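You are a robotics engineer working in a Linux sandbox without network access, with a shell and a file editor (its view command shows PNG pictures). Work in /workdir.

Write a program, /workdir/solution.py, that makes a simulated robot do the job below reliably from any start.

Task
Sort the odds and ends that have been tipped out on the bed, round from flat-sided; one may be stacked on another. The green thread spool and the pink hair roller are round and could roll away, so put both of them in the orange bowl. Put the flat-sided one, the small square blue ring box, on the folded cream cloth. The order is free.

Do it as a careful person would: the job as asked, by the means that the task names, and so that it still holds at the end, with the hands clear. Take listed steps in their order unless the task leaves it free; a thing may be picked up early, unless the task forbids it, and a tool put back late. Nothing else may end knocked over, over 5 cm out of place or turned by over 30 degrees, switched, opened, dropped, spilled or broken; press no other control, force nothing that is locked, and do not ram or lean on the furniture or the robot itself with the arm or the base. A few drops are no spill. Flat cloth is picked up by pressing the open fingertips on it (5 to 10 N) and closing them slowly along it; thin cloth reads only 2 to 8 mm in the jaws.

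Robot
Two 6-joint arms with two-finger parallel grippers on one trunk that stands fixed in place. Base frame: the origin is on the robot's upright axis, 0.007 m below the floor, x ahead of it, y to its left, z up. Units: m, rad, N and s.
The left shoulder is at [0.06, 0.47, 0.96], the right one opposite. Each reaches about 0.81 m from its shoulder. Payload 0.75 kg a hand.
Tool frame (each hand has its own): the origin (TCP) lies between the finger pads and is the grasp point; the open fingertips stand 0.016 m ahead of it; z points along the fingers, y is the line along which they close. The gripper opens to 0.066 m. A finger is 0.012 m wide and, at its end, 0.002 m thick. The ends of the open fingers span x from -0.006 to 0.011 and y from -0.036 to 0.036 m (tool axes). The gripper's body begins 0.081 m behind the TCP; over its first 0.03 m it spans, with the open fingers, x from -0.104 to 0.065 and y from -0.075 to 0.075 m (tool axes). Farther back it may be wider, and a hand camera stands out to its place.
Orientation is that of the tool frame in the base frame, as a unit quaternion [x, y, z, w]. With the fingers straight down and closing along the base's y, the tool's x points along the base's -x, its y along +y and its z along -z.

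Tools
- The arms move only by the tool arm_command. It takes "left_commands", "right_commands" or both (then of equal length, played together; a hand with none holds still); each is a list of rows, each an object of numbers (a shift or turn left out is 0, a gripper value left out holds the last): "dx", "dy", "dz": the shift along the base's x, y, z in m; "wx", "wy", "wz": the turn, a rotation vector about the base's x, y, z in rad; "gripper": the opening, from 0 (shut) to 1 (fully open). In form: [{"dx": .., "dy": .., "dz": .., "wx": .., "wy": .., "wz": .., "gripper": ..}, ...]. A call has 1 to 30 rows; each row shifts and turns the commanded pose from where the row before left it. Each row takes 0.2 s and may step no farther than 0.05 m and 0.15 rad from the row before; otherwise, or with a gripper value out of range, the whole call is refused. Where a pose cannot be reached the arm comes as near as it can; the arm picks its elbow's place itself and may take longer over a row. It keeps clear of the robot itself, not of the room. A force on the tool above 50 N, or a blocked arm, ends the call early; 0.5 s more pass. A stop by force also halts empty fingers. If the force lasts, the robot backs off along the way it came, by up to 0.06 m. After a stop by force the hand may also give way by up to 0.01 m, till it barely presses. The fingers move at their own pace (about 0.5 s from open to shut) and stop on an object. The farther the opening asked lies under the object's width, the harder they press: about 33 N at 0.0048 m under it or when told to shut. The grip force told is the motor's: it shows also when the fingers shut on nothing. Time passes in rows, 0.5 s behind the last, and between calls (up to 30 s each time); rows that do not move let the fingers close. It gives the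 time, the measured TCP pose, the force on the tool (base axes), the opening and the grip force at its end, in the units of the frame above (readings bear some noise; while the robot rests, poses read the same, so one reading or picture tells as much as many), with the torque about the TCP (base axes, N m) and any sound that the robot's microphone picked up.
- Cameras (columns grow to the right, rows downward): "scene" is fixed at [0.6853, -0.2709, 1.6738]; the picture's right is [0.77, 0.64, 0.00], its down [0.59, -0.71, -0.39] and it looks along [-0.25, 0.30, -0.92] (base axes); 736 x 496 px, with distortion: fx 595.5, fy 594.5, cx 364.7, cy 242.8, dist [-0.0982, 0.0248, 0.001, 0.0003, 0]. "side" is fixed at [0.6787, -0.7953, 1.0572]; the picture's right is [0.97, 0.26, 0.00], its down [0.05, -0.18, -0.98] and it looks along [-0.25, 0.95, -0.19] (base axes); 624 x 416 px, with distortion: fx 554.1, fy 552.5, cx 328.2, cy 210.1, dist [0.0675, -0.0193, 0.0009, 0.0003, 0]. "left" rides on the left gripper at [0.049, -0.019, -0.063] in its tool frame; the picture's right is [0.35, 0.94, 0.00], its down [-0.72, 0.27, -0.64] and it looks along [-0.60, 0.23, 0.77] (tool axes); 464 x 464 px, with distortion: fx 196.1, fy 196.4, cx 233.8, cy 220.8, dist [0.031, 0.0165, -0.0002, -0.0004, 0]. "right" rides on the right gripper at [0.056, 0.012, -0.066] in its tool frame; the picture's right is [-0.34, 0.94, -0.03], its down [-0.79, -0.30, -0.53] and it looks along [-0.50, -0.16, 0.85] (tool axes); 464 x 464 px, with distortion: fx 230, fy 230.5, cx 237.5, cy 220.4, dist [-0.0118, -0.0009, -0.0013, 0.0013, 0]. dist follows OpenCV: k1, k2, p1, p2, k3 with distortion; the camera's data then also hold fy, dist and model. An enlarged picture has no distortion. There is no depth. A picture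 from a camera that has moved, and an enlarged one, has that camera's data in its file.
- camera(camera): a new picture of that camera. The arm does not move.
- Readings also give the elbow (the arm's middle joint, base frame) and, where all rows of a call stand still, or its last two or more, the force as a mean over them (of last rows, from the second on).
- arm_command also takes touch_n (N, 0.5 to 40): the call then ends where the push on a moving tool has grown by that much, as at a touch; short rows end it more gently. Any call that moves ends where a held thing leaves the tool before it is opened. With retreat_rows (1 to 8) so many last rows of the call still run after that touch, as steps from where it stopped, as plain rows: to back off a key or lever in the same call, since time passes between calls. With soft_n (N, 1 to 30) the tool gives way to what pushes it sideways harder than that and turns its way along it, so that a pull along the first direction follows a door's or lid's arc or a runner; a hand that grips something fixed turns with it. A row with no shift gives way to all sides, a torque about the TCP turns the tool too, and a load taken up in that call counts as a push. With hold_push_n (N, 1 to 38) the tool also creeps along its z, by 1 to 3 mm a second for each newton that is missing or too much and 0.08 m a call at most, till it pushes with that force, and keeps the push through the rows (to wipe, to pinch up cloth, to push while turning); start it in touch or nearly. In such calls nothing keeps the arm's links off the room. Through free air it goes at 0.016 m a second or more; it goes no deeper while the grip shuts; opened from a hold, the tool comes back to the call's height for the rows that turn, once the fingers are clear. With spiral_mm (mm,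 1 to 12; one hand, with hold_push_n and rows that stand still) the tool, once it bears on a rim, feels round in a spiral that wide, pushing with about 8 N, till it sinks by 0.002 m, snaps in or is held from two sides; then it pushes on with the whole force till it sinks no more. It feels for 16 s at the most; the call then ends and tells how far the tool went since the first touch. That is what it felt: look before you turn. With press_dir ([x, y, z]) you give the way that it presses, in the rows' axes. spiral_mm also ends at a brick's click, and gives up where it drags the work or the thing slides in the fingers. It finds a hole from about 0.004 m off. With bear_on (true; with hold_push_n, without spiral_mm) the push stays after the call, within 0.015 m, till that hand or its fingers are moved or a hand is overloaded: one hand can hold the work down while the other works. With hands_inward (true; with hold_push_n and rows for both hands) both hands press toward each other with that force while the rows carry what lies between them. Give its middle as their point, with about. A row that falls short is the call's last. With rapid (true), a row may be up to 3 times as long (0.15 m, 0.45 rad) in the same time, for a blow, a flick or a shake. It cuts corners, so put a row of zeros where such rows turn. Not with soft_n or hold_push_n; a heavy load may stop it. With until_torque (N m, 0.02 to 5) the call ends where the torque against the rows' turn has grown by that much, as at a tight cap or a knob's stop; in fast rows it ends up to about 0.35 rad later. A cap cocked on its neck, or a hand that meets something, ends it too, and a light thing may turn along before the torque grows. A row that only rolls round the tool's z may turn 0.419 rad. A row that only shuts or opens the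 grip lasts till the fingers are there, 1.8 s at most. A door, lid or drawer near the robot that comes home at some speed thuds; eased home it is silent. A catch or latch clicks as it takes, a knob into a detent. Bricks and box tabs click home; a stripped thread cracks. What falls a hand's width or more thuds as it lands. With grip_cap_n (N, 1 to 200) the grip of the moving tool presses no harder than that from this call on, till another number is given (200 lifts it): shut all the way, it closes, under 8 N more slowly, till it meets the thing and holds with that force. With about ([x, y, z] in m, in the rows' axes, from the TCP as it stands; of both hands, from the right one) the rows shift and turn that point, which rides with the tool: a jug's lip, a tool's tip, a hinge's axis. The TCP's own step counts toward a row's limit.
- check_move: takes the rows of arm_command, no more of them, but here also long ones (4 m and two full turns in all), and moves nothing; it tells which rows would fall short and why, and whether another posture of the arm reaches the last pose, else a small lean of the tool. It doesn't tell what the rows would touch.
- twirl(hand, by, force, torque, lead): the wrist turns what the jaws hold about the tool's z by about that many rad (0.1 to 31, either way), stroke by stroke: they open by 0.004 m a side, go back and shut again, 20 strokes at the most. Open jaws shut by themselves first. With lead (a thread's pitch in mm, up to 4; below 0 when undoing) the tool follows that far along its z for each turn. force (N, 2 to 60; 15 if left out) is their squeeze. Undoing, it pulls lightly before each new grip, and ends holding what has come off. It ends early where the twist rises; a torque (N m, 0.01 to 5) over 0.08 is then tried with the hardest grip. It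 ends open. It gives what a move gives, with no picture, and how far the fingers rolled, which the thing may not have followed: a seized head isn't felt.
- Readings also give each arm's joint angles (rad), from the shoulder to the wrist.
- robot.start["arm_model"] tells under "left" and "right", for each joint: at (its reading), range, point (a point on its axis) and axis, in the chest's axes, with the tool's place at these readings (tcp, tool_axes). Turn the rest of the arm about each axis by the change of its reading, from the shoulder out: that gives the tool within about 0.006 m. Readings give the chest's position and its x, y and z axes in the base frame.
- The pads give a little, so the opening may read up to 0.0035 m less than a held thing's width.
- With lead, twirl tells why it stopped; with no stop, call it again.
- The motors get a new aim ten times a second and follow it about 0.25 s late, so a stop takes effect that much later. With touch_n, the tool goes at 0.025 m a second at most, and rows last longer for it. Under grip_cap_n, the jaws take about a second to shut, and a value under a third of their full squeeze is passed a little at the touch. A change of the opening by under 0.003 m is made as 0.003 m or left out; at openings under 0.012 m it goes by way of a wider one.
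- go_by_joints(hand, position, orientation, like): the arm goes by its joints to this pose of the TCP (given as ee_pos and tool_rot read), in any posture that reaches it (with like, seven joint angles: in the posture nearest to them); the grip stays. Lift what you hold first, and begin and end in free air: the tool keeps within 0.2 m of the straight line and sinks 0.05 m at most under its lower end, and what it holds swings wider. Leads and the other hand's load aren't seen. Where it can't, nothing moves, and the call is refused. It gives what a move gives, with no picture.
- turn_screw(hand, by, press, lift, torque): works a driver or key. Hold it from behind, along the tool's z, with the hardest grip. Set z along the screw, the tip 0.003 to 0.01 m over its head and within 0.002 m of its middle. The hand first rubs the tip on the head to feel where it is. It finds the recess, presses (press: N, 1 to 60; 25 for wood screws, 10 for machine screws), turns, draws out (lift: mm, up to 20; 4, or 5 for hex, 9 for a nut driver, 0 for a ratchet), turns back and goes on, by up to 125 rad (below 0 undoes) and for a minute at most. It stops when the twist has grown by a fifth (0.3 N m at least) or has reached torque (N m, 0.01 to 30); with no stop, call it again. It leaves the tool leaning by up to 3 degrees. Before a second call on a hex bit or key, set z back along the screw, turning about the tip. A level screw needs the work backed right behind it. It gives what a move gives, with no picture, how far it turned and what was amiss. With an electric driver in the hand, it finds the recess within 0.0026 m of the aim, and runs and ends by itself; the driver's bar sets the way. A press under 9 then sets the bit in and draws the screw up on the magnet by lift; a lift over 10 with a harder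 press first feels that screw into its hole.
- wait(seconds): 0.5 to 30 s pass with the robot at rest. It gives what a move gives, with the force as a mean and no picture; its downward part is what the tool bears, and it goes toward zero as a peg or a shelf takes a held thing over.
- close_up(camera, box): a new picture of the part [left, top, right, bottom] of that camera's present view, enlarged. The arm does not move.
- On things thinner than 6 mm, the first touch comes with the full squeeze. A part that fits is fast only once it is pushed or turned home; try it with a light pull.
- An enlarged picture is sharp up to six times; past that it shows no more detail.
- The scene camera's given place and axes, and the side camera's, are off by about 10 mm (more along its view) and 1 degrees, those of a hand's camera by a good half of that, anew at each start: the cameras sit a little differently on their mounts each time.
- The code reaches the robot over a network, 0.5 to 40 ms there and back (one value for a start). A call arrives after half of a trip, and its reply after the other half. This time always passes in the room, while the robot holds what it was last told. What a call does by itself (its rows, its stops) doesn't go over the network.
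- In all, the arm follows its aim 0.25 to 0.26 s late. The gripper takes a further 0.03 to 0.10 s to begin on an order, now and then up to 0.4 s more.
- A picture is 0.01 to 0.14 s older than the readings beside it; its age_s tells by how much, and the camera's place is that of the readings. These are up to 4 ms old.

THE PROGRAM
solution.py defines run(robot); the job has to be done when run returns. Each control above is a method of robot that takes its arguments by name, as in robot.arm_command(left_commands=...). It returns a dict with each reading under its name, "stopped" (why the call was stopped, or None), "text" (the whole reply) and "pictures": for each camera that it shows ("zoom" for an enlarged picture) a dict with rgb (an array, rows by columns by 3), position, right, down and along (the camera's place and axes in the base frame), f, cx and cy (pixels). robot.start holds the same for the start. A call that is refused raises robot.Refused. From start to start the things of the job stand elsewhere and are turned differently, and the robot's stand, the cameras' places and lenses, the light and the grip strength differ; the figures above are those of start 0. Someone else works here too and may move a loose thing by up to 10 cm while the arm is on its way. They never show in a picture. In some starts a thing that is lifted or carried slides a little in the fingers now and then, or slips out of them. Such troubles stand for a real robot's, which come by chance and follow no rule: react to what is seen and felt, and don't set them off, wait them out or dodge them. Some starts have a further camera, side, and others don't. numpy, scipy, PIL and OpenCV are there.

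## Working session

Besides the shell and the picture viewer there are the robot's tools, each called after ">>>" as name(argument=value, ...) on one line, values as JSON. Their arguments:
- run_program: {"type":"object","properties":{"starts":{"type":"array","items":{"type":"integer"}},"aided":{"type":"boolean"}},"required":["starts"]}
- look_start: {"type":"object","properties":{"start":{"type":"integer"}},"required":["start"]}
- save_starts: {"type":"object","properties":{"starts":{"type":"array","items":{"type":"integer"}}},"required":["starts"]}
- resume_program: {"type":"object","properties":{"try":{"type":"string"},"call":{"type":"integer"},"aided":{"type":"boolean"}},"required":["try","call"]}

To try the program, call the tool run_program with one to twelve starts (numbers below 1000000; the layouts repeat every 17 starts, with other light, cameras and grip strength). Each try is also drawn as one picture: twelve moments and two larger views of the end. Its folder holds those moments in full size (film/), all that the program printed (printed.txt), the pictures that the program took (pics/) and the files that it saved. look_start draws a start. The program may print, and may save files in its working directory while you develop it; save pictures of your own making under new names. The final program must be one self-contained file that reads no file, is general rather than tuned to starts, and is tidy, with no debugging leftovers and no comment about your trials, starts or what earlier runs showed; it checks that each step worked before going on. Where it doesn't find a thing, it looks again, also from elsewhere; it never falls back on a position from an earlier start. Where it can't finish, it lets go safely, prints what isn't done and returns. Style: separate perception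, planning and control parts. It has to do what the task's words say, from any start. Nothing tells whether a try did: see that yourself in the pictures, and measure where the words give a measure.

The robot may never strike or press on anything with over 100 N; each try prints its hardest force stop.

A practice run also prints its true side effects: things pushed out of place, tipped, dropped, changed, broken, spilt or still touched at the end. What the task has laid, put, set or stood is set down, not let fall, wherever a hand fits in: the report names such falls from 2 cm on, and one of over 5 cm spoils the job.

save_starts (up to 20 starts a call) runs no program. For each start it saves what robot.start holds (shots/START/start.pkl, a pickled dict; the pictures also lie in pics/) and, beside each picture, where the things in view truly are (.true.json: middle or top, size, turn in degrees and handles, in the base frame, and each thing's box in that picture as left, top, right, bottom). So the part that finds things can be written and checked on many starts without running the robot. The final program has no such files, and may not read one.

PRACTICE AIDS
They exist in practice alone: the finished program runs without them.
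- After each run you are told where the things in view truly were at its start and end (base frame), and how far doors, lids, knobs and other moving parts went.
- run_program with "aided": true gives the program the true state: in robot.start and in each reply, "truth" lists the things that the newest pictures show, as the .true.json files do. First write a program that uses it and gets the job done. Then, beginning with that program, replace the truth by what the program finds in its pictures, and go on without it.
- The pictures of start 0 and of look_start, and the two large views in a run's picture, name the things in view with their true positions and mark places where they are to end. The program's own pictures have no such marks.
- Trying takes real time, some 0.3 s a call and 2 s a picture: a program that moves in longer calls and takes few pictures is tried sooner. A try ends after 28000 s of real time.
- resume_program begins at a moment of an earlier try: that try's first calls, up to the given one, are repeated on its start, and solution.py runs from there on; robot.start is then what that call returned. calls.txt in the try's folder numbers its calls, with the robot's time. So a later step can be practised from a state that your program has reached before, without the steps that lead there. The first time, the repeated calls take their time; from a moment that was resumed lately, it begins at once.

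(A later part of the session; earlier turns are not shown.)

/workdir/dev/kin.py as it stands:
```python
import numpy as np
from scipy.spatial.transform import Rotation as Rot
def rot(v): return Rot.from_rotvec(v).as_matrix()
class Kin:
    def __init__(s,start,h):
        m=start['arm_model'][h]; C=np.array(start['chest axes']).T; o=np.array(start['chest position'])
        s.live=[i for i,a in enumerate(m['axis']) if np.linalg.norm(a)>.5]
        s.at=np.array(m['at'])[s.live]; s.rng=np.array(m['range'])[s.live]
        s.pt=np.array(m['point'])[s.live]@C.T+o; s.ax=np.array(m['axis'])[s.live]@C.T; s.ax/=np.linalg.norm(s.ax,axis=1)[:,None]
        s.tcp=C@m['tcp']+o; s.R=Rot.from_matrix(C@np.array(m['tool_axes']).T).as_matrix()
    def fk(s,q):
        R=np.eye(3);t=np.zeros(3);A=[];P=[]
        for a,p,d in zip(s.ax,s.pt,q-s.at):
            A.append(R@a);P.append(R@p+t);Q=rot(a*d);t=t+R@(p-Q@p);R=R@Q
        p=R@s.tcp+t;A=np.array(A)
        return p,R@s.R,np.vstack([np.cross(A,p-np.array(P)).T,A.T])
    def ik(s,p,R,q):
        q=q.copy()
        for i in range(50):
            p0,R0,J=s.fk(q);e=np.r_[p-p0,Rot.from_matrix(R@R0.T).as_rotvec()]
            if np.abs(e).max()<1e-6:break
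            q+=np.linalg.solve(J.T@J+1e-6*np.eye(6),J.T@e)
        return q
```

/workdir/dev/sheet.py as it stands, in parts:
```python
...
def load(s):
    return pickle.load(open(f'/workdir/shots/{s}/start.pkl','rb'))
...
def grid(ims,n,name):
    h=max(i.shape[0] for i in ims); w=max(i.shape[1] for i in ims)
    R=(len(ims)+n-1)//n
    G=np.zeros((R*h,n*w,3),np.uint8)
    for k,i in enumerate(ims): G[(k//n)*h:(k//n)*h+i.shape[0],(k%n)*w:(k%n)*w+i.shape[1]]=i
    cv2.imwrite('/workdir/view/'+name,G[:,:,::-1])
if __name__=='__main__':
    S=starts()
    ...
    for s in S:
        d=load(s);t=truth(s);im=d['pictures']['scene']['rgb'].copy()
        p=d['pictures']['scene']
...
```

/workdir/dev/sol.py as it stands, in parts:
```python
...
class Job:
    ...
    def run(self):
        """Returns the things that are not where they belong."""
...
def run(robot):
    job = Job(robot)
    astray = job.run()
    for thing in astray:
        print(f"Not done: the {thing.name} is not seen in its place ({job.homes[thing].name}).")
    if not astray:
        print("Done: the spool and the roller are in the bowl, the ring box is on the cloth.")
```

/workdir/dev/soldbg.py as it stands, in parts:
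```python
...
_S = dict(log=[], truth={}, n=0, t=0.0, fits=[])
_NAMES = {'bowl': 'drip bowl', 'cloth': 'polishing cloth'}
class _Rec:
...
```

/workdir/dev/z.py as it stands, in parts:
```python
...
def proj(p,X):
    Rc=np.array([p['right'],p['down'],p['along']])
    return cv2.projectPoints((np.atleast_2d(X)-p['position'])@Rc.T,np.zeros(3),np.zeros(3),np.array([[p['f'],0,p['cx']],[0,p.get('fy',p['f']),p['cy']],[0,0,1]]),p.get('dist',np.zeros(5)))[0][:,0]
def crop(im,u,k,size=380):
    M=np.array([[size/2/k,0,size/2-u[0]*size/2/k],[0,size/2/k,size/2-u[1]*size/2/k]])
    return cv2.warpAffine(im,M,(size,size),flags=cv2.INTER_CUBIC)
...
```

```bash
cd /workdir/dev; cat > v.py <<'E'
# v.py run n n n ... : pictures of a run with the fits drawn in  (RAW=1: without)
import sys,os
from sheet import *
def log(run): return pickle.load(open(f'/workdir/runs/{run}/log.pkl','rb'))
if __name__=='__main__':
    ims=[];SZ=int(os.environ.get('SZ',400))
    for a in sys.argv[1:]:
        if 'start' in a: L,F=log(a);run=a;continue
        n=int(a)
        for cam,p in L[n][2]['pictures'].items():
            im=cv2.imdecode(p['rgb'],1);k=SZ/max(im.shape[:2]);im=cv2.resize(im,None,fx=k,fy=k,interpolation=cv2.INTER_AREA if k<1 else cv2.INTER_CUBIC)
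            for m,name,q,px in F:
                if m==n and not os.environ.get('RAW'):
                    for u in (px+.5)*k-.5: cv2.circle(im,tuple(np.round(u).astype(int).tolist()),0,(255,255,0) if name!='held' else (0,255,255),-1)
                    u=(px.mean(0)*k).clip(10,SZ-60).astype(int);cv2.putText(im,f"{name[-5:]}{q:.2f}",(int(u[0])+15,int(u[1])),0,.35,(255,0,255),1)
            cv2.putText(im,f"{run[9:]}:{n} {cam}",(3,14),0,.5,(0,255,0),1);ims.append(im)
    grid(ims,int(os.environ.get('N',4)),'a.png')
E
python v.py 005_start0 23 29 32 38 44 45 46 47; sed -n '/^\[ 25 /,/^\[ 56 /p' ../runs/005_start0/printed.txt | cut -c1-170 | grep -v -E "cork|cloth|ng box"
```

```text
[ 25  33.7]   move right [553.4  26.3 827.2] short [-1.1 -0.7  6.7] F [-1.9, -1.5, -7.3] trim [ 3.3  4.5 20.3] open 0.0255
[ 25  33.7] PUT right bowl 
[ 26  33.7]    grip True q0.78 [10.7  0.2 12.3] [-52.3  -0.9 -85.2] was [ 9.3  0.  13.5] [-52.4  -0.  -85.2]
[ 26  33.7]    see right roller q0.82 p [547.4 -34.4 739.5] z [  1  -8 100] s0.987 err [-1.6  9.6 -4.5] 
[ 26  33.7]   glance right [ 4.9 -0.3 -2.8  5.6  3.9 -5.2] cpu 0.3
[ 27  35.4]   move right [554.5  27.  856.5] short [-1.3 -1.   1.4] F [0.5, 1.6, -7.0] trim [ 2.3  3.7 21.4] open 0.0255
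[ 28  38.3]   move right [ 640.8 -203.9  856.5] short [ 2.1 -0.  -5.5] F [18.9, 10.1, -4.8] trim [ 4.   3.7 17. ] open 0.0255
[ 29  38.3]    grip True q0.55 [ 6.6  0.5 21.2] [-67.3  -0.2 -74. ] was [10.7  0.2 12.3] [-52.3  -0.9 -85.2]
[ 29  38.3]    see right bowl   q0.84 p [ 606.4 -204.1  733.9] z [-9 -8 99] s1.009 err [-0.6  8.9 -6.1] 
[ 29  38.3]   glance right [ 4.5  0.4 -4.9  5.2  2.9 -4.7] cpu 0.3
[ 30  41.0]   move right [ 634.3 -205.6  767.7] short [ 1.3 -0.7 -6.6] F [-19.4, -9.3, 3.1] trim [ 5.   3.2 11.8] open 0.0255
[ 31  41.7]   move right [ 634.3 -205.6  767.7] short [ 1.4  0.3 -1.4] F [-20.1, -10.2, 4.1] trim [ 6.1  3.4 10.6] open 0.0255
[ 32  41.7]    grip False q0.31 [ 6.6  0.5 21.2] [-67.3  -0.2 -74. ] was [ 6.6  0.5 21.2] [-67.3  -0.2 -74. ]
[ 32  41.7]    MISS bowl [0.0, 0.0, 0.0]
[ 32  41.7]   glance right [ 4.3  0.4 -4.7  5.1  2.8 -4.6] cpu 0.4
[ 32  41.7] TOUCH tilt 21 axis [37.3 -7.3 92.5]
[ 33  43.5]   move right [ 634.3 -205.6  755.7] short [-1.  -0.3 -1.7] F [-11.0, -4.4, 4.6] trim [5.3 3.2 9.3] open 0.0255
[ 34  44.8]   move right [ 634.3 -205.6  747.7] short [-0.2  0.7  0.7] F [-16.3, -7.6, 5.0] trim [5.3 3.2 9.3] open 0.0255
[ 35  45.8]   move right [ 634.3 -205.6  742.7] short [-0.   1.7  0.3] F [-8.6, -5.0, 6.4] trim [5.3 3.2 9.3] open 0.0255
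[ 36  46.8]   move right [ 634.3 -205.6  737.7] short [-0.7  1.4 -4.3] F [-18.1, -10.8, 9.0] trim [5.3 3.2 9.3] open 0.0255
[ 37  47.9]   jaws 0.045 0.0447 0.0
[ 38  49.8]   move right [ 632.1 -208.4  785.7] short [3.5 2.6 9.2] F [1.4, 2.3, -9.3] trim [ 8.1  5.2 16.6] open 0.0447
[ 39  49.8]    MISS thread spool [0.05, 0.0]
[ 39  49.8]   glance right [ 4.2  0.4 -4.7  5.1  2.8 -4.6] cpu 0.2
[ 40  51.5]   move right [ 628.5 -210.9  893.9] short [-6.4 -3.8 -0.6] F [-0.9, 0.5, -6.9] trim [ 3.   2.2 16.1] open 0.0447
[ 41  55.2]   move right [ 309.9 -469.7 1049.9] short [ -2.   -1.7 -21. ] F [10.1, 2.2, 4.2] trim [1.4 0.9 6.5] open 0.0447
[ 42  56.2]   jaws 0.066 0.0657 0.0
[ 43  56.2]    see scene bowl   q0.80 p [ 606.6 -204.   733.8] z [-12  -8  99] s1.008 err [-0.4  8.  -6.2] 
[ 46  56.2]    MISS thread spool [0.05, 0.08, 0.06, 0.05]
[ 48  56.2]    see scene roller q0.80 p [546.7 -35.1 740.5] z [  1  -8 100] s0.986 err [-2.3  8.9 -3.5] 
[ 49  56.2] SURVEY [-2.2 -4.3  5.2 -0.2  0.4  0.3] cpu 2.1
[ 49  56.2] SEARCH thread spool
[ 50  61.7]   move right [ 583.5 -229.2  936.5] short [0.2 0.8 1. ] F [-22.3, -10.6, -5.6] trim [1.6 1.5 7.4] open 0.0657
[ 51  61.7]    see right bowl   q0.92 p [ 607.3 -205.   733.3] z [-11  -8  99] s1.009 err [ 0.3  7.  -6.7] 
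[ 51  61.7]    MISS thread spool [0.05]
[ 51  61.7]    see right roller q0.70 p [547.4 -36.2 740.6] z [  1  -8 100] s0.987 err [-1.6  7.8 -3.4] 
[ 51  61.7]   glance right [ 1.7  2.7 -4.   5.8  1.9 -3.9] cpu 0.4
[ 52  63.1]   move right [ 571.3 -221.2  952.8] short [-0.5 -1.5  0.3] F [-25.2, -12.8, -6.5] trim [1.2 0.3 7.6] open 0.0657
[ 53  63.1]    see right bowl   q0.78 p [ 607.6 -204.6  733.2] z [-9 -9 99] s1.010 err [ 0.6  7.4 -6.8] 
[ 53  63.1]    MISS thread spool [0.06, 0.04]
[ 53  63.1]    see right roller q0.71 p [547.9 -36.7 740.2] z [  2  -8 100] s0.989 err [-1.1  7.3 -3.8] 
[ 53  63.1]   glance right [ 1.   3.6 -4.1  5.4  1.9 -3.9] cpu 0.7
[ 54  65.9]   move right [ 386.6 -108.8  923.7] short [-0.6  1.  -1.1] F [12.3, 14.3, -0.4] trim [0.7 1.1 6.8] open 0.0657
[ 55  65.9]    see right bowl   q0.82 p [ 608.  -204.6  734.3] z [-9 -9 99] s1.006 err [ 1.   7.4 -5.7] 
[ 55  65.9]    MISS thread spool [0.05, 0.15, 0.13, 0.21]
[ 55  65.9]    see right roller q0.81 p [548.6 -36.9 741. ] z [  2  -7 100] s0.987 err [-0.4  7.1 -3. ] 
[ 55  65.9]   glance right [-1.9  3.9 -4.6  4.4  2.9 -5.4] cpu 1.2
[ 56  68.9]   move right [ 536.8 -137.9  916.2] short [2.2 1.8 0.4] F [-15.9, -11.4, -1.2] trim [2.5 2.5 7.1] open 0.0657
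```

View /workdir/view/a.png

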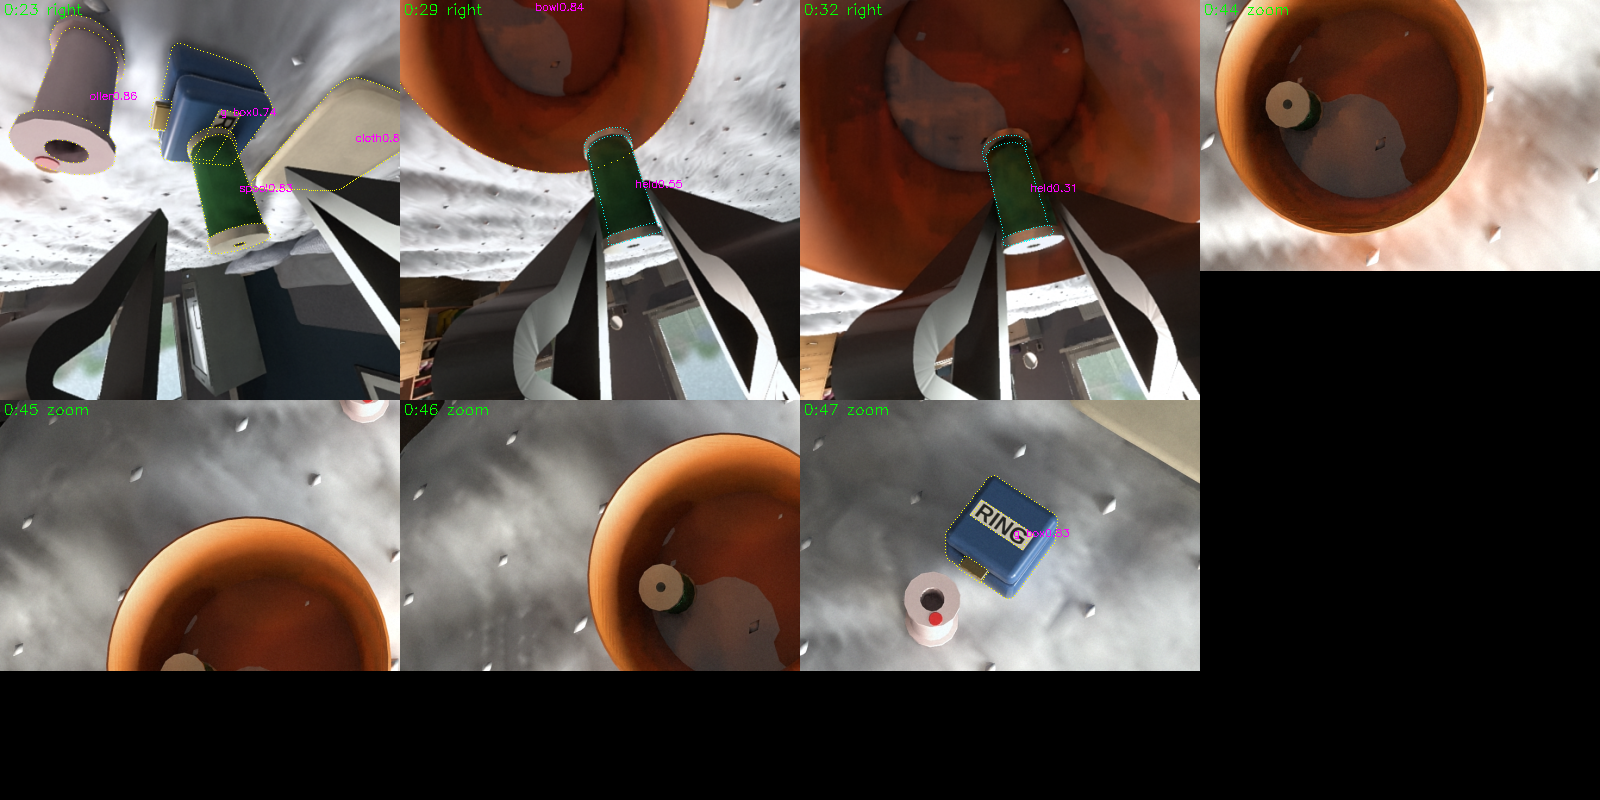

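```bash
cd /workdir/runs; f(){ awk -v a=$2 -v b=$3 '{n=substr($0,2,3)+0; if(substr($0,1,1)!="[")n=m; m=n; if(n>=a&&n<=b)print}' $1/printed.txt | sed 's/  */ /g' | cut -c1-150; }; declare -f f > ../dev/f.sh; f 005_start0 300 312 | grep -v -E "cork|bowl|roller|glance"; echo; f 005_start44 112 127| grep -v -E "cork|bowl|roller|spool"; echo; f 005_start44 180 190 | grep -v -E "cork|bowl|roller|spool"; grep -m1 "would meet" 005_start44/printed.txt
```

```text
[300 421.2] move left [550.4 17.4 774.5] short [ 1.3 -1.3 10. ] F [23.7, -19.8, -9.9] trim [ 5.8 -7.5 18.7] open 0.0501
[300 421.2] PUT left cloth 
[301 421.2] grip True q0.63 [ 4.9 -0.5 5.7] [-43.7 6.6 -89.7] was [ 4. -0. 6.] [-42.3 -0. -90.6]
[301 421.2] MISS cloth [0.35, 0.34, 0.37]
[302 423.3] move left [549.1 18.8 850.2] short [-3.5 4. -1. ] F [-4.0, 3.1, -8.0] trim [ 3. -4.3 17.9] open 0.0492
[303 425.7] move left [572. 202.9 850.2] short [ 2.2 0.7 -5.6] F [21.5, -10.6, -3.6] trim [ 4.8 -3.7 13.5] open 0.0492
[304 425.7] grip True q0.58 [ 4.8 -1. 6. ] [-46.2 5.2 -88.5] was [ 4.9 -0.5 5.7] [-43.7 6.6 -89.7]
[304 425.7] see left cloth q0.75 p [577. 208.9 723.1] z [-15 -10 98] s1.025 err [-0. -3.1 3.1] 
[305 428.4] move left [572.7 203.7 778. ] short [ 2. -1. -5.6] F [-17.1, 6.4, 4.7] trim [ 6.4 -4.5 9. ] open 0.0492
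[306 429.1] move left [572.7 203.7 778. ] short [-0.5 -0.4 -1.3] F [-19.5, 7.4, 2.7] trim [ 6. -4.8 7.9] open 0.0492
[307 429.1] grip True q0.58 [ 4.8 -0.9 6.1] [-46.7 5.7 -88.2] was [ 4.8 -1. 6. ] [-46.2 5.2 -88.5]
[307 429.1] see left cloth q0.60 p [598.1 216.4 721.1] z [19 1 98] s1.025 err [21.1 4.4 1.1] MOVED
[308 431.6] move left [572.3 204.3 853.1] short [-3.3 1.5 6. ] F [-0.6, 0.2, -9.5] trim [ 3.4 -3.6 12.7] open 0.0492
[309 433.2] move left [605.2 214.9 853.1] short [ 0.7 0.3 -2.5] F [-27.1, 8.7, -0.4] trim [ 4. -3.4 10.7] open 0.0492
[310 433.2] grip True q0.78 [ 4.7 -1.1 5.4] [-42.5 2.6 -90.5] was [ 4.8 -0.9 6.1] [-46.7 5.7 -88.2]
[310 433.2] see left cloth q0.71 p [594.9 216.7 715. ] z [18 0 98] s1.024 err [17.9 4.7 -5. ] 
[311 435.6] move left [602.9 215.5 767.4] short [ 3.7 -0.8 -2.2] F [3.5, 0.5, 5.1] trim [ 7. -4. 8.9] open 0.0492
[312 436.4] move left [602.9 215.5 767.4] short [ 0.5 -0. -0.5] F [-23.7, 8.9, 5.0] trim [ 7.4 -4. 8.5] open 0.0492

[112 196.2] see left cloth q0.71 p [349.5 273.1 718.3] z [ -7 -15 99] s1.024 err [1.5 8.1 2.3] 
[112 196.2] glance left [ 0.7 7. -1.3 1.1 -1.3 -0. ] cpu 0.3
[113 197.6] move left [332.2 283.9 845. ] short [ 2.8 -3.1 0.1] F [3.2, 0.2, 6.7] trim [ 3.5 -3.9 -2. ] open 0.066
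[114 198.3] move left [332.2 283.9 834. ] short [ 1.3 -0.1 1.7] F [2.2, -1.7, 6.0] trim [ 4.5 -3.9 -0.6] open 0.066
[115 198.3] see left ng box q0.78 p [435.5 99.5 731.6] z [ -5 -4 100] s1.000 err [-1.1 6.8 -1. ] 
[115 198.3] see left cloth q0.68 p [348.1 271. 719.5] z [ -6 -15 99] s1.024 err [0.1 6. 3.5] 
[115 198.3] glance left [ 1.1 7.6 -2.3 0.6 -1. -0.6] cpu 0.3
[115 198.3] PICK left ring box 
[115 198.3] plan left ring box 0.1 tilt 6 q [-46. 61. 65. 4. 49. 3.] cpu 0.1
[116 199.6] move left [331.3 284.6 845.3] short [0.4 1.9 1.7] F [-0.2, 2.3, -9.9] trim [ 4.8 -2.4 0.7] open 0.066
[117 201.5] move left [424.3 97.4 877. ] short [-1.9 -1.7 5.7] F [-14.6, 16.9, -0.7] trim [ 3.3 -3.7 5.2] open 0.066
[118 201.5] see left ng box q0.80 p [435.4 98.9 731.2] z [ -6 -3 100] s1.001 err [-1.1 6.1 -1.4] 
[118 201.5] glance left [ 0.1 6.8 0.7 0.2 -0.6 0.1] cpu 0.4
[118 201.5] plan left ring box 0.2 tilt 6 q [-46. 61. 65. 5. 49. 3.] cpu 0.0
[119 204.1] move left [433.9 94.5 787.4] short [ 2.2 -0.7 1.6] F [3.3, -4.0, 5.4] trim [ 5.1 -4.3 6.5] open 0.066
[120 204.1] see left ng box q0.72 p [435.7 99.3 731.8] z [ -7 -3 100] s1.000 err [-0.7 6.6 -0.8] 
[120 204.1] glance left [-0.7 5.2 -0.1 0.3 -0.9 -0.1] cpu 0.3
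[120 204.1] plan left ring box 0.2 tilt 7 q [-46. 61. 65. 5. 49. 3.] cpu 0.0
[121 206.2] move left [436.9 97.1 738. ] short [-1.3 -1.7 -0.8] F [-9.4, 7.9, 5.4] trim [ 4. -5.6 5.8] open 0.066
[122 206.9] move left [436.9 97.1 738. ] short [ 0.4 -1.5 0.1] F [-12.3, 14.9, 4.1] trim [ 4.3 -6.8 5.9] open 0.066
[123 206.9] see left ng box q0.74 p [435.6 99.3 731.8] z [ -6 -4 100] s1.000 err [-1. 6.6 -0.7] 
[123 206.9] glance left [-0.2 5. -0.1 0.6 -0.6 -0.2] cpu 0.3
[124 208.4] jaws 0.0 0.049 23.5
[125 209.7] move left [437.1 97.3 768.1] short [0.2 0.9 8.4] F [13.4, -11.7, -8.9] trim [ 4.5 -6.1 12.6] open 0.049
[125 209.7] PUT left cloth 
[126 209.7] grip True q0.74 [ 2.4 -0.1 6. ] [-10.2 2.2 -99.5] was [ 2. -0. 6.] [ -6.8 0. -99.8]
[126 209.7] see left cloth q0.52 p [ 939.6 -559.3 717.5] z [-10 -1 99] s1.024 err [ 591.6 -824.3 1.5] MOVED
[126 209.7] glance left [-0.2 4.9 0.2 0.4 -0.7 -0.2] cpu 0.7
Looking again: the left hand has no way to set the ring box down
[126 209.7] UNLOAD left
[126 209.7] PUT left 
[127 209.7] grip True q0.73 [ 2.5 -0.2 6. ] [-10.2 2.4 -99.4] was [ 2.4 -0.1 6. ] [-10.2 2.2 -99.5]
[127 209.7] MISS cloth [0.29]
[127 209.7] glance left [-0.2 5. 0.2 0.4 -0.8 -0.2] cpu 0.4

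[180 269.3] grip True q0.85 [1.6 0. 9.7] [-21.2 0.7 -97.7] was [1.6 0. 9.7] [-21.3 0.4 -97.7]
[180 269.3] see left cloth q0.49 p [272.5 -17.8 718.9] z [-36 -30 89] s1.027 err [ -75.5 -282.8 2.9] MOVED
[180 269.3] glance left [ 6.3 -3.9 1.9 1.2 -2.6 0.1] cpu 1.1
[181 271.7] move left [349. 237.7 856.7] short [-0.9 -1.9 0.7] F [-1.8, 0.4, -9.1] trim [ 1.6 -5.3 1.1] open 0.049
[182 274.9] move left [259.9 -28.2 856.7] short [-0.3 0.3 6.9] F [-6.8, 23.4, -0.5] trim [ 1.3 -5.1 6.6] open 0.049
[183 274.9] grip True q0.85 [ 1.8 -0. 9.3] [-20.4 0.6 -97.9] was [1.6 0. 9.7] [-21.2 0.7 -97.7]
[183 274.9] see left cloth q0.54 p [ 237.4 -256.2 749.8] z [-26 53 81] s1.027 err [-110.6 -521.2 33.8] MOVED
[183 274.9] glance left [ 4.5 -2.7 1.3 1.1 -2.3 0.1] cpu 0.4
[184 276.1] move left [258.4 -27.3 867.8] short [-0.3 0.6 7.4] F [-0.9, 1.9, -8.8] trim [ 1.1 -4.6 12.5] open 0.049
[185 279.2] move left [ 233.6 -225.7 867.8] short [1. 0.6 3.1] F [-6.4, 30.3, 2.6] trim [ 1.9 -4.2 14.9] open 0.049
[186 279.2] grip True q0.77 [-0.4 0.2 10.6] [-16.2 -0.7 -98.7] was [ 1.8 -0. 9.3] [-20.4 0.6 -97.9]
[186 279.2] see left cloth q0.48 p [ 553.4 -806.2 681. ] z [-63 -18 76] s1.026 err [ 205.4 -1071.2 -35. ] MOVED
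[186 279.2] glance left [ 3.1 -1.7 1. 1. -2.1 0.1] cpu 0.6
Looking again: the left hand has no way to set the ring box down
[186 279.2] UNLOAD left
[186 279.2] PUT left 
[187 279.2] grip True q0.77 [-0.4 0.2 10.6] [-16.2 -0.7 -98.7] was [-0.4 0.2 10.6] [-16.2 -0.7 -98.7]
[187 279.2] see left cloth q0.52 p [ 553.7 -806.9 680.8] z [-63 -18 76] s1.026 err [ 205.7 -1071.9 -35.2] 
[187 279.2] glance left [ 3.1 -1.7 1. 1. -2.1 0.1] cpu 0.2
[188 283.5] move left [230.4 -93.2 859.5] short [-1.3 -2.7 1.1] F [3.5, -10.8, -6.8] trim [ 0.8 -6.3 15.8] open 0.049
[189 283.5] grip True q0.79 [-0.2 -0. 9.9] [-14.5 -0.1 -98.9] was [-0.4 0.2 10.6] [-16.2 -0.7 -98.7]
[189 283.5] see left cloth q0.53 p [ 559.8 -777.7 704.4] z [-73 -12 67] s1.026 err [ 211.8 -1042.7 -11.6] MOVED
[189 283.5] glance left [ 2. -0.8 0.8 0.9 -1.8 0.1] cpu 0.4
[190 285.7] !! left hand out of reach, approached as far as the arm can: row 6 (row 6: the arm would meet the robot's body; short by 0.013 m and 0.0 r
[190 285.7] move left [230.7 -93.4 751.8] short [ -2.6 -2.5 -44.8] F [2.3, -4.5, 4.6] trim [-1.2 -8.3 6.2] open 0.049
[190 285.7]    !! left hand out of reach, approached as far as the arm can: row 6 (row 6: the arm would meet the robot's body; short by 0.013 m and 0.0 rad)
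```

```bash
cd /workdir/dev; . ./f.sh; f ../runs/005_start0 60 80 | grep -E "spool" | head; python v.py 005_start44 115 126 180 183 005_start0 301 304 307 68
```

```text
[ 61 74.6] MISS thread spool [0.04, 0.07, 0.08, 0.08]
[ 66 82.1] see left spool q0.44 p [467.3 143.5 798.7] z [-54 1 84] s0.994 err [-112.7 386.5 77.7] MOVED
[ 68 87.5] plan right thread spool inf cpu 0.0
[ 68 87.5] plan left thread spool inf cpu 0.4
[ 68 87.5] plan left thread spool 16.0 tilt 5 q [-40. 52. 64. 5. 61. -38.] cpu 0.9
[ 68 87.5] PICK left thread spool 
[ 68 87.5] plan left thread spool 16.0 tilt 5 q [-40. 52. 64. 5. 61. -38.] cpu 0.9
[ 70 92.8] MISS thread spool [0.12, 0.38, 0.24, 0.18]
[ 71 92.8] MISS thread spool [0.12, 0.37, 0.17, 0.25]
Looking again: the thread spool is not where it was
```

View /workdir/view/a.png

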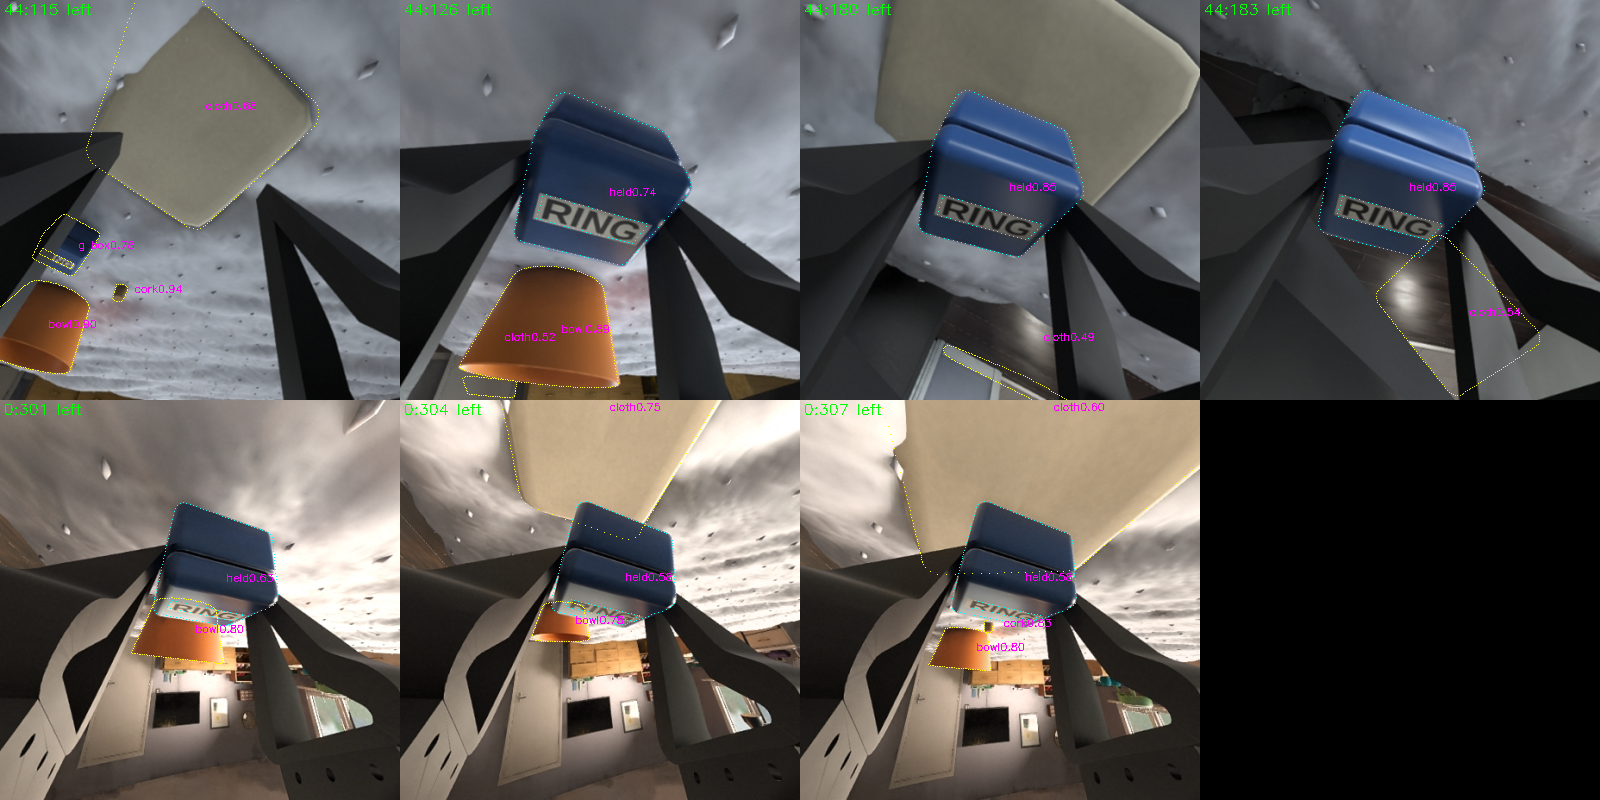

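```bash
cd /workdir/dev; . ./f.sh; f ../runs/005_start29 29 34 | grep -v -E "cork|cloth|ng box|glance"; f ../runs/005_start29 88 130 | grep -v -E "cork|cloth|ng box|glance|spool|scene" | cut -c1-130; python v.py 005_start29 33 90 92 95 116 119 122 128
```

```text
[ 29 44.6] move right [ 483.3 -339.8 847.8] short [ 0.9 -4.1 -9.5] F [19.0, 6.3, -2.7] trim [3.1 2.1 8.8] open 0.0256
[ 30 44.6] grip True q0.85 [ 0.5 -0.3 14.7] [ 8.5 -0.3 -99.6] was [ 0.5 -0.1 14.7] [ 8.3 -0.7 -99.7]
[ 30 44.6] see right bowl q0.75 p [ 501.4 -334.2 714.5] z [-20 25 95] s0.998 err [ 3.4 -13.2 -13.5] MOVED
[ 31 46.8] move right [ 488.4 -331.9 850.9] short [ 1.7 -1.9 -3.4] F [-0.4, -0.7, 4.2] trim [4.4 0.5 6. ] open 0.0256
[ 32 46.8] grip True q0.85 [ 0.7 -0.2 14.6] [ 8.1 -0.3 -99.7] was [ 0.5 -0.3 14.7] [ 8.5 -0.3 -99.6]
[ 32 46.8] see right bowl q0.64 p [ 500.2 -333.4 712.6] z [-21 28 94] s1.002 err [ 2.2 -12.4 -15.4] 
[ 33 49.8] move right [ 487.3 -331.1 731.7] short [ 1.3 1.4 -1.8] F [-9.0, -4.8, 6.8] trim [5.4 1.6 4.6] open 0.0256
[ 34 49.8] grip True q0.49 [-0.5 -1.2 15. ] [ 10.7 2.5 -99.4] was [ 0.7 -0.2 14.6] [ 8.1 -0.3 -99.7]
[ 34 49.8] see right bowl q0.50 p [ 703.3 -220.4 697.7] z [ 4 3 100] s1.002 err [205.3 100.6 -30.3] MOVED
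Looking again: the right hand has no way to set the thread spool down
[ 34 49.8] UNLOAD right
[ 34 49.8] PUT right 
[ 88 110.8] SURVEY [ 6.2 -11.1 5.4 0.3 0.1 0.3] cpu 1.2
[ 88 110.8] plan right hair roller 11.9 tilt 31 q [ 40. 74. 50. -31. 70. 108.] cpu 5.5
[ 88 110.8] plan left hair roller inf cpu 0.0
[ 88 110.8] INSPECT right bowl
[ 88 110.8] PICK right hair roller 
[ 88 110.8] plan right hair roller 11.9 tilt 31 q [ 40. 74. 50. -31. 70. 108.] cpu 5.6
[ 89 126.7] move right [ 502.5 -170.3 833.4] short [3.6 2.2 8.2] F [-19.2, -19.9, 1.6] trim [3. 2.8 6.1] open 0.0659
[ 90 126.7] see right bowl q0.82 p [ 503.4 -326.1 723.5] z [ -7 -12 99] s0.995 err [-2.6 4.9 -4.5] 
[ 90 126.7] see right roller q0.70 p [ 508.4 -215.6 701.6] z [ 59 -81 6] s0.996 err [-5.6 8.4 -3.4] MOVED
[ 90 126.7] plan right hair roller 11.9 tilt 27 q [ 39. 74. 48. -26. 72. 102.] cpu 4.2
[ 91 133.1] move right [ 517. -209.8 757.4] short [2.1 2. 1.3] F [3.5, 4.4, 4.2] trim [4.7 4.4 7.2] open 0.0659
[ 92 133.1] see right bowl q0.87 p [ 503.3 -326.3 724.4] z [ -7 -11 99] s0.993 err [-2.7 4.7 -3.6] 
[ 92 133.1] see right roller q0.58 p [ 509.3 -216.7 701.4] z [ 59 -81 7] s0.995 err [-4.7 7.3 -3.6] 
[ 92 133.1] plan right hair roller 12.2 tilt 32 q [ 40. 75. 48. -30. 73. 105.] cpu 4.4
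[ 93 139.6] move right [ 510. -215.7 707.9] short [ 1.7 -0.5 -4.9] F [-14.2, -10.2, 13.5] trim [6. 3.9 3.3] open 0.0642
[ 94 140.3] move right [ 510. -215.7 707.9] short [ 1.3 -0.7 -4.6] F [-28.5, -19.6, 19.9] trim [ 7. 3.3 -0.3] open 0.0635
[ 95 141.1] move right [ 510. -215.7 707.9] short [ 0.4 -0.7 -4.5] F [-32.8, -20.4, 25.1] trim [ 7.3 2.8 -3.9] open 0.0627
[ 96 141.8] move right [ 510. -215.7 707.9] short [ 0.1 -0.7 -4.4] F [-30.8, -17.6, 29.2] trim [ 7.4 2.2 -7.4] open 0.0623
[ 97 141.8] see right bowl q0.61 p [ 503.6 -326.6 724.2] z [ -8 -11 99] s0.994 err [-2.4 4.4 -3.8] 
[ 97 141.8] see right roller q0.68 p [ 509.8 -216.9 700.9] z [ 58 -82 4] s0.995 err [-4.2 7.1 -4.1] 
Looking again: stopped in row 1 (right hand): the force on the tool passed its limit at 50 N (the readings are from after the stop
[ 99 144.8] move right [ 507.7 -213.9 884.7] short [-3.4 -2.2 6.3] F [-1.9, -2.0, -8.3] trim [-2.7 -1.8 5.1] open 0.0617
[100 148.2] move right [ 309.9 -470.1 1050. ] short [ -4.1 -1.8 -12.6] F [13.7, 0.5, 4.2] trim [-6. -3.2 -4.5] open 0.0617
[101 149.1] jaws 0.066 0.0657 0.1
[106 149.1] SURVEY [ 3.7 -7.8 4.7 0.1 -0. 0.4] cpu 1.3
[106 149.1] plan right hair roller 11.7 tilt 31 q [ 40. 74. 49. -31. 72. 108.] cpu 5.4
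[106 149.1] plan left hair roller inf cpu 0.0
[106 149.1] INSPECT right bowl
[106 149.1] PICK right hair roller 
[106 149.1] plan right hair roller 11.7 tilt 31 q [ 40. 74. 49. -31. 72. 108.] cpu 5.4
[107 164.8] move right [ 503.6 -169. 834.3] short [2.4 1. 7.2] F [-19.7, -19.2, 1.2] trim [-4. -2.4 1.2] open 0.0657
[108 164.8] see right bowl q0.83 p [ 503.7 -327. 723.8] z [ -8 -10 99] s0.993 err [-2.3 4. -4.2] 
[108 164.8] see right roller q0.60 p [ 512.4 -217.7 701.1] z [ 56 -83 3] s0.995 err [-1.6 6.3 -3.9] 
[108 164.8] plan right hair roller 11.8 tilt 31 q [ 40. 75. 47. -30. 73. 106.] cpu 3.5
[109 170.7] move right [ 520. -212.1 757. ] short [4.5 3.9 1.6] F [-4.2, -2.9, 4.5] trim [-0.4 0.8 2.4] open 0.0657
[110 171.4] move right [ 520. -212.1 757. ] short [0.2 1.4 0.4] F [-18.0, -13.8, 4.7] trim [-0.3 1.9 2.7] open 0.0657
[111 171.4] see right bowl q0.86 p [ 503.5 -326.9 724.7] z [-8 -9 99] s0.992 err [-2.5 4.1 -3.3] 
[111 171.4] see right roller q0.71 p [ 512.6 -218.1 701.5] z [ 56 -83 3] s0.994 err [-1.4 5.9 -3.5] 
[111 171.4] plan right hair roller 11.7 tilt 31 q [ 40. 75. 48. -30. 72. 107.] cpu 3.8
[112 177.9] move right [ 513.3 -217.1 708.2] short [-0.1 -1. -4.4] F [2.9, 5.0, 8.2] trim [-0.3 1.1 -0.8] open 0.0654
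[113 178.6] move right [ 513.3 -217.1 708.2] short [-1. -1. -4.2] F [-12.1, -7.0, 13.3] trim [-1.1 0.2 -4.2] open 0.0644
[114 179.3] move right [ 513.3 -217.1 708.2] short [-1.2 -1.1 -4.1] F [-24.2, -16.9, 18.1] trim [-2. -0.6 -7.4] open 0.064
[115 180.0] move right [ 513.3 -217.1 708.2] short [-1. -1.5 -3.5] F [2.7, 8.0, 18.7] trim [ -2.8 -1.8 -10.2] open 0.0636
[116 180.0] see right bowl q0.61 p [ 503.8 -327.3 724.3] z [ -9 -10 99] s0.993 err [-2.2 3.7 -3.7] 
[116 180.0] see right roller q0.68 p [ 512.6 -218.1 701. ] z [ 56 -83 2] s0.995 err [-1.4 5.9 -4. ] 
[117 182.3] jaws 0.0 0.0251 23.0
[118 183.6] move right [ 516.5 -212.4 738.3] short [ 2.5 4.5 18.7] F [18.6, 14.6, -12.0] trim [-0.8 1.8 -0.6] open 0.0251
[118 183.6] PUT right bowl 
[119 183.6] grip True q0.86 [2.7 0.2 4.1] [-81.5 -11.5 56.9] was [ 4.3 -0. 10.8] [-86.8 0. 49.7]
[119 183.6] MISS bowl [0.11, 0.0, 0.0]
[120 185.7] move right [ 514. -216.9 826.9] short [-2.2 -1.8 7. ] F [-2.2, -1.9, -8.5] trim [-2.6 0.3 5. ] open 0.0251
[121 188.8] move right [ 528.9 -343.4 826.9] short [ 0.9 -2.8 -2.3] F [16.7, 6.5, -5.6] trim [-1.9 -2. 3.1] open 0.0251
[122 188.8] grip True q0.82 [2.7 0.3 4.1] [-81.7 -10.9 56.6] was [2.7 0.2 4.1] [-81.5 -11.5 56.9]
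[122 188.8] see right bowl q0.49 p [ 525.3 -314.3 710. ] z [-6 34 94] s0.993 err [ 19.3 16.7 -18. ] MOVED
[123 192.2] move right [ 537. -326. 833.5] short [-0.4 -0.9 -1.2] F [-16.7, -7.9, 1.5] trim [-2.2 -2.7 2.2] open 0.0251
[124 192.2] grip True q0.84 [2.7 0.3 4.1] [-81.7 -10.6 56.6] was [2.7 0.3 4.1] [-81.7 -10.9 56.6]
[124 192.2] MISS bowl [0.0, 0.0, 0.22]
[125 194.3] move right [ 537.4 -324.3 833.4] short [-0.6 0.6 -1. ] F [-20.0, -8.3, 1.3] trim [-2.6 -2.2 1.4] open 0.0251
[126 194.3] grip True q0.88 [2.7 0.3 4.1] [-81.7 -10.6 56.7] was [2.7 0.3 4.1] [-81.7 -10.6 56.6]
[126 194.3] see right bowl q0.51 p [ 517.4 -311.7 712.8] z [-4 43 90] s0.993 err [ 11.4 19.3 -15.2] 
[127 197.6] move right [ 529.8 -324.6 731.5] short [ 2. -1.3 -3.2] F [4.5, 3.0, 6.9] trim [-1. -3.3 -1.2] open 0.0251
[128 198.3] move right [ 529.8 -324.6 731.5] short [-0.5 -1.5 -3.3] F [-18.4, -6.7, 11.6] trim [-1.4 -4.5 -3.9] open 0.0251
[129 198.3] grip True q0.76 [2.6 0.4 3.8] [-82.5 -10.1 55.7] was [2.7 0.3 4.1] [-81.7 -10.6 56.7]
[129 198.3] see right bowl q0.50 p [ 750.4 -312.8 714.7] z [19 3 98] s0.993 err [240.4 15.2 -17.3] MOVED
Looking again: the right hand has no way to set the hair roller down
[129 198.3] UNLOAD right
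[129 198.3] PUT right 
[130 198.3] grip True q0.76 [2.6 0.4 3.9] [-82.6 -10. 55.5] was [2.6 0.4 3.8] [-82.5 -10.1 55.7]
```

View /workdir/view/a.png

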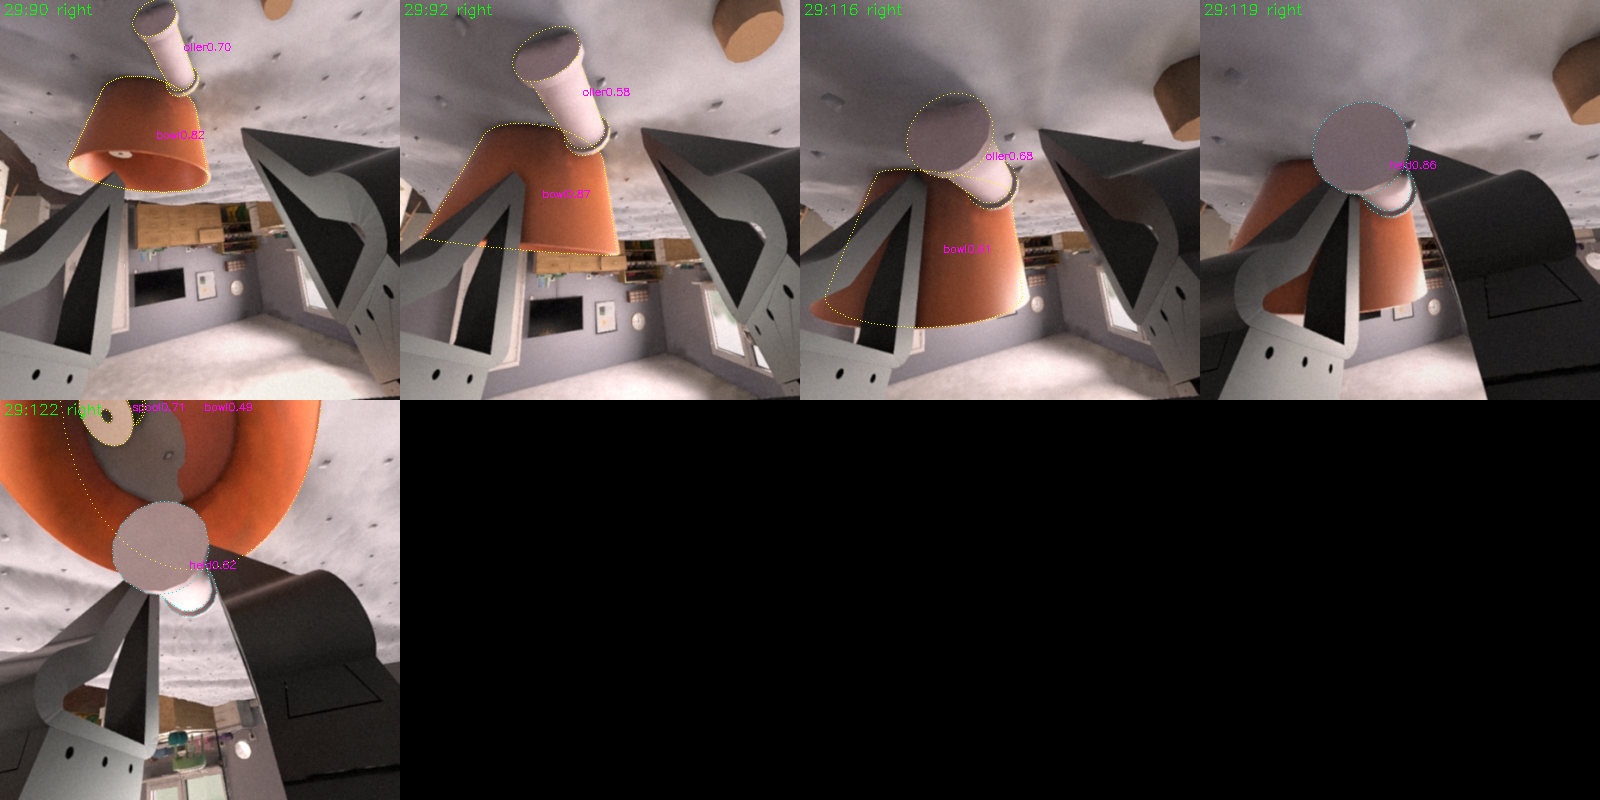

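```bash
cd /workdir/dev; cat > inb.py <<'E'
from v import *
from z import proj,crop
def things(rep): return {t['name']:t for t in rep.get('truth') or []}
ims=[]
for run,ns in (('005_start0',[39,44,51,55,274,279,370]),('005_start2',[8,37,42,60,66,73]),('005_start29',[80,85]),('005_start44',[7,8,41,46,52,99,104,204])):
    L,F=log(run)
    for n in ns:
        while not L[n][2]['pictures']: n+=1
        T={}
        for m in range(n+1): T.update(things(L[m][2]))
        for cam,p in L[n][2]['pictures'].items():
            im=cv2.imdecode(p['rgb'],1)
            for name in ('thread spool','hair roller'):
                c=np.array(T[name]['centre']);inb=np.linalg.norm(c-T['drip bowl']['centre'])<.07
                u=proj(p,c)[0]
                if (inb or (name=='hair roller' and n<10)) and 0<u[0]<im.shape[1] and 0<u[1]<im.shape[0]:
                    k=.05*p['f']/((c-p['position'])@p['along']);x=crop(im,u,k,200);cv2.putText(x,f"{run[9:]}:{n}{cam[0]} {name[-5:]}",(3,14),0,.45,(0,255,0),1);ims.append(x)
                    if run=='005_start0' and n<50: print(n,c)
grid(ims[:32],8,'a.png')
E
python inb.py
```

```text
39 [ 0.58  -0.243  0.721]
44 [ 0.58  -0.243  0.721]
```

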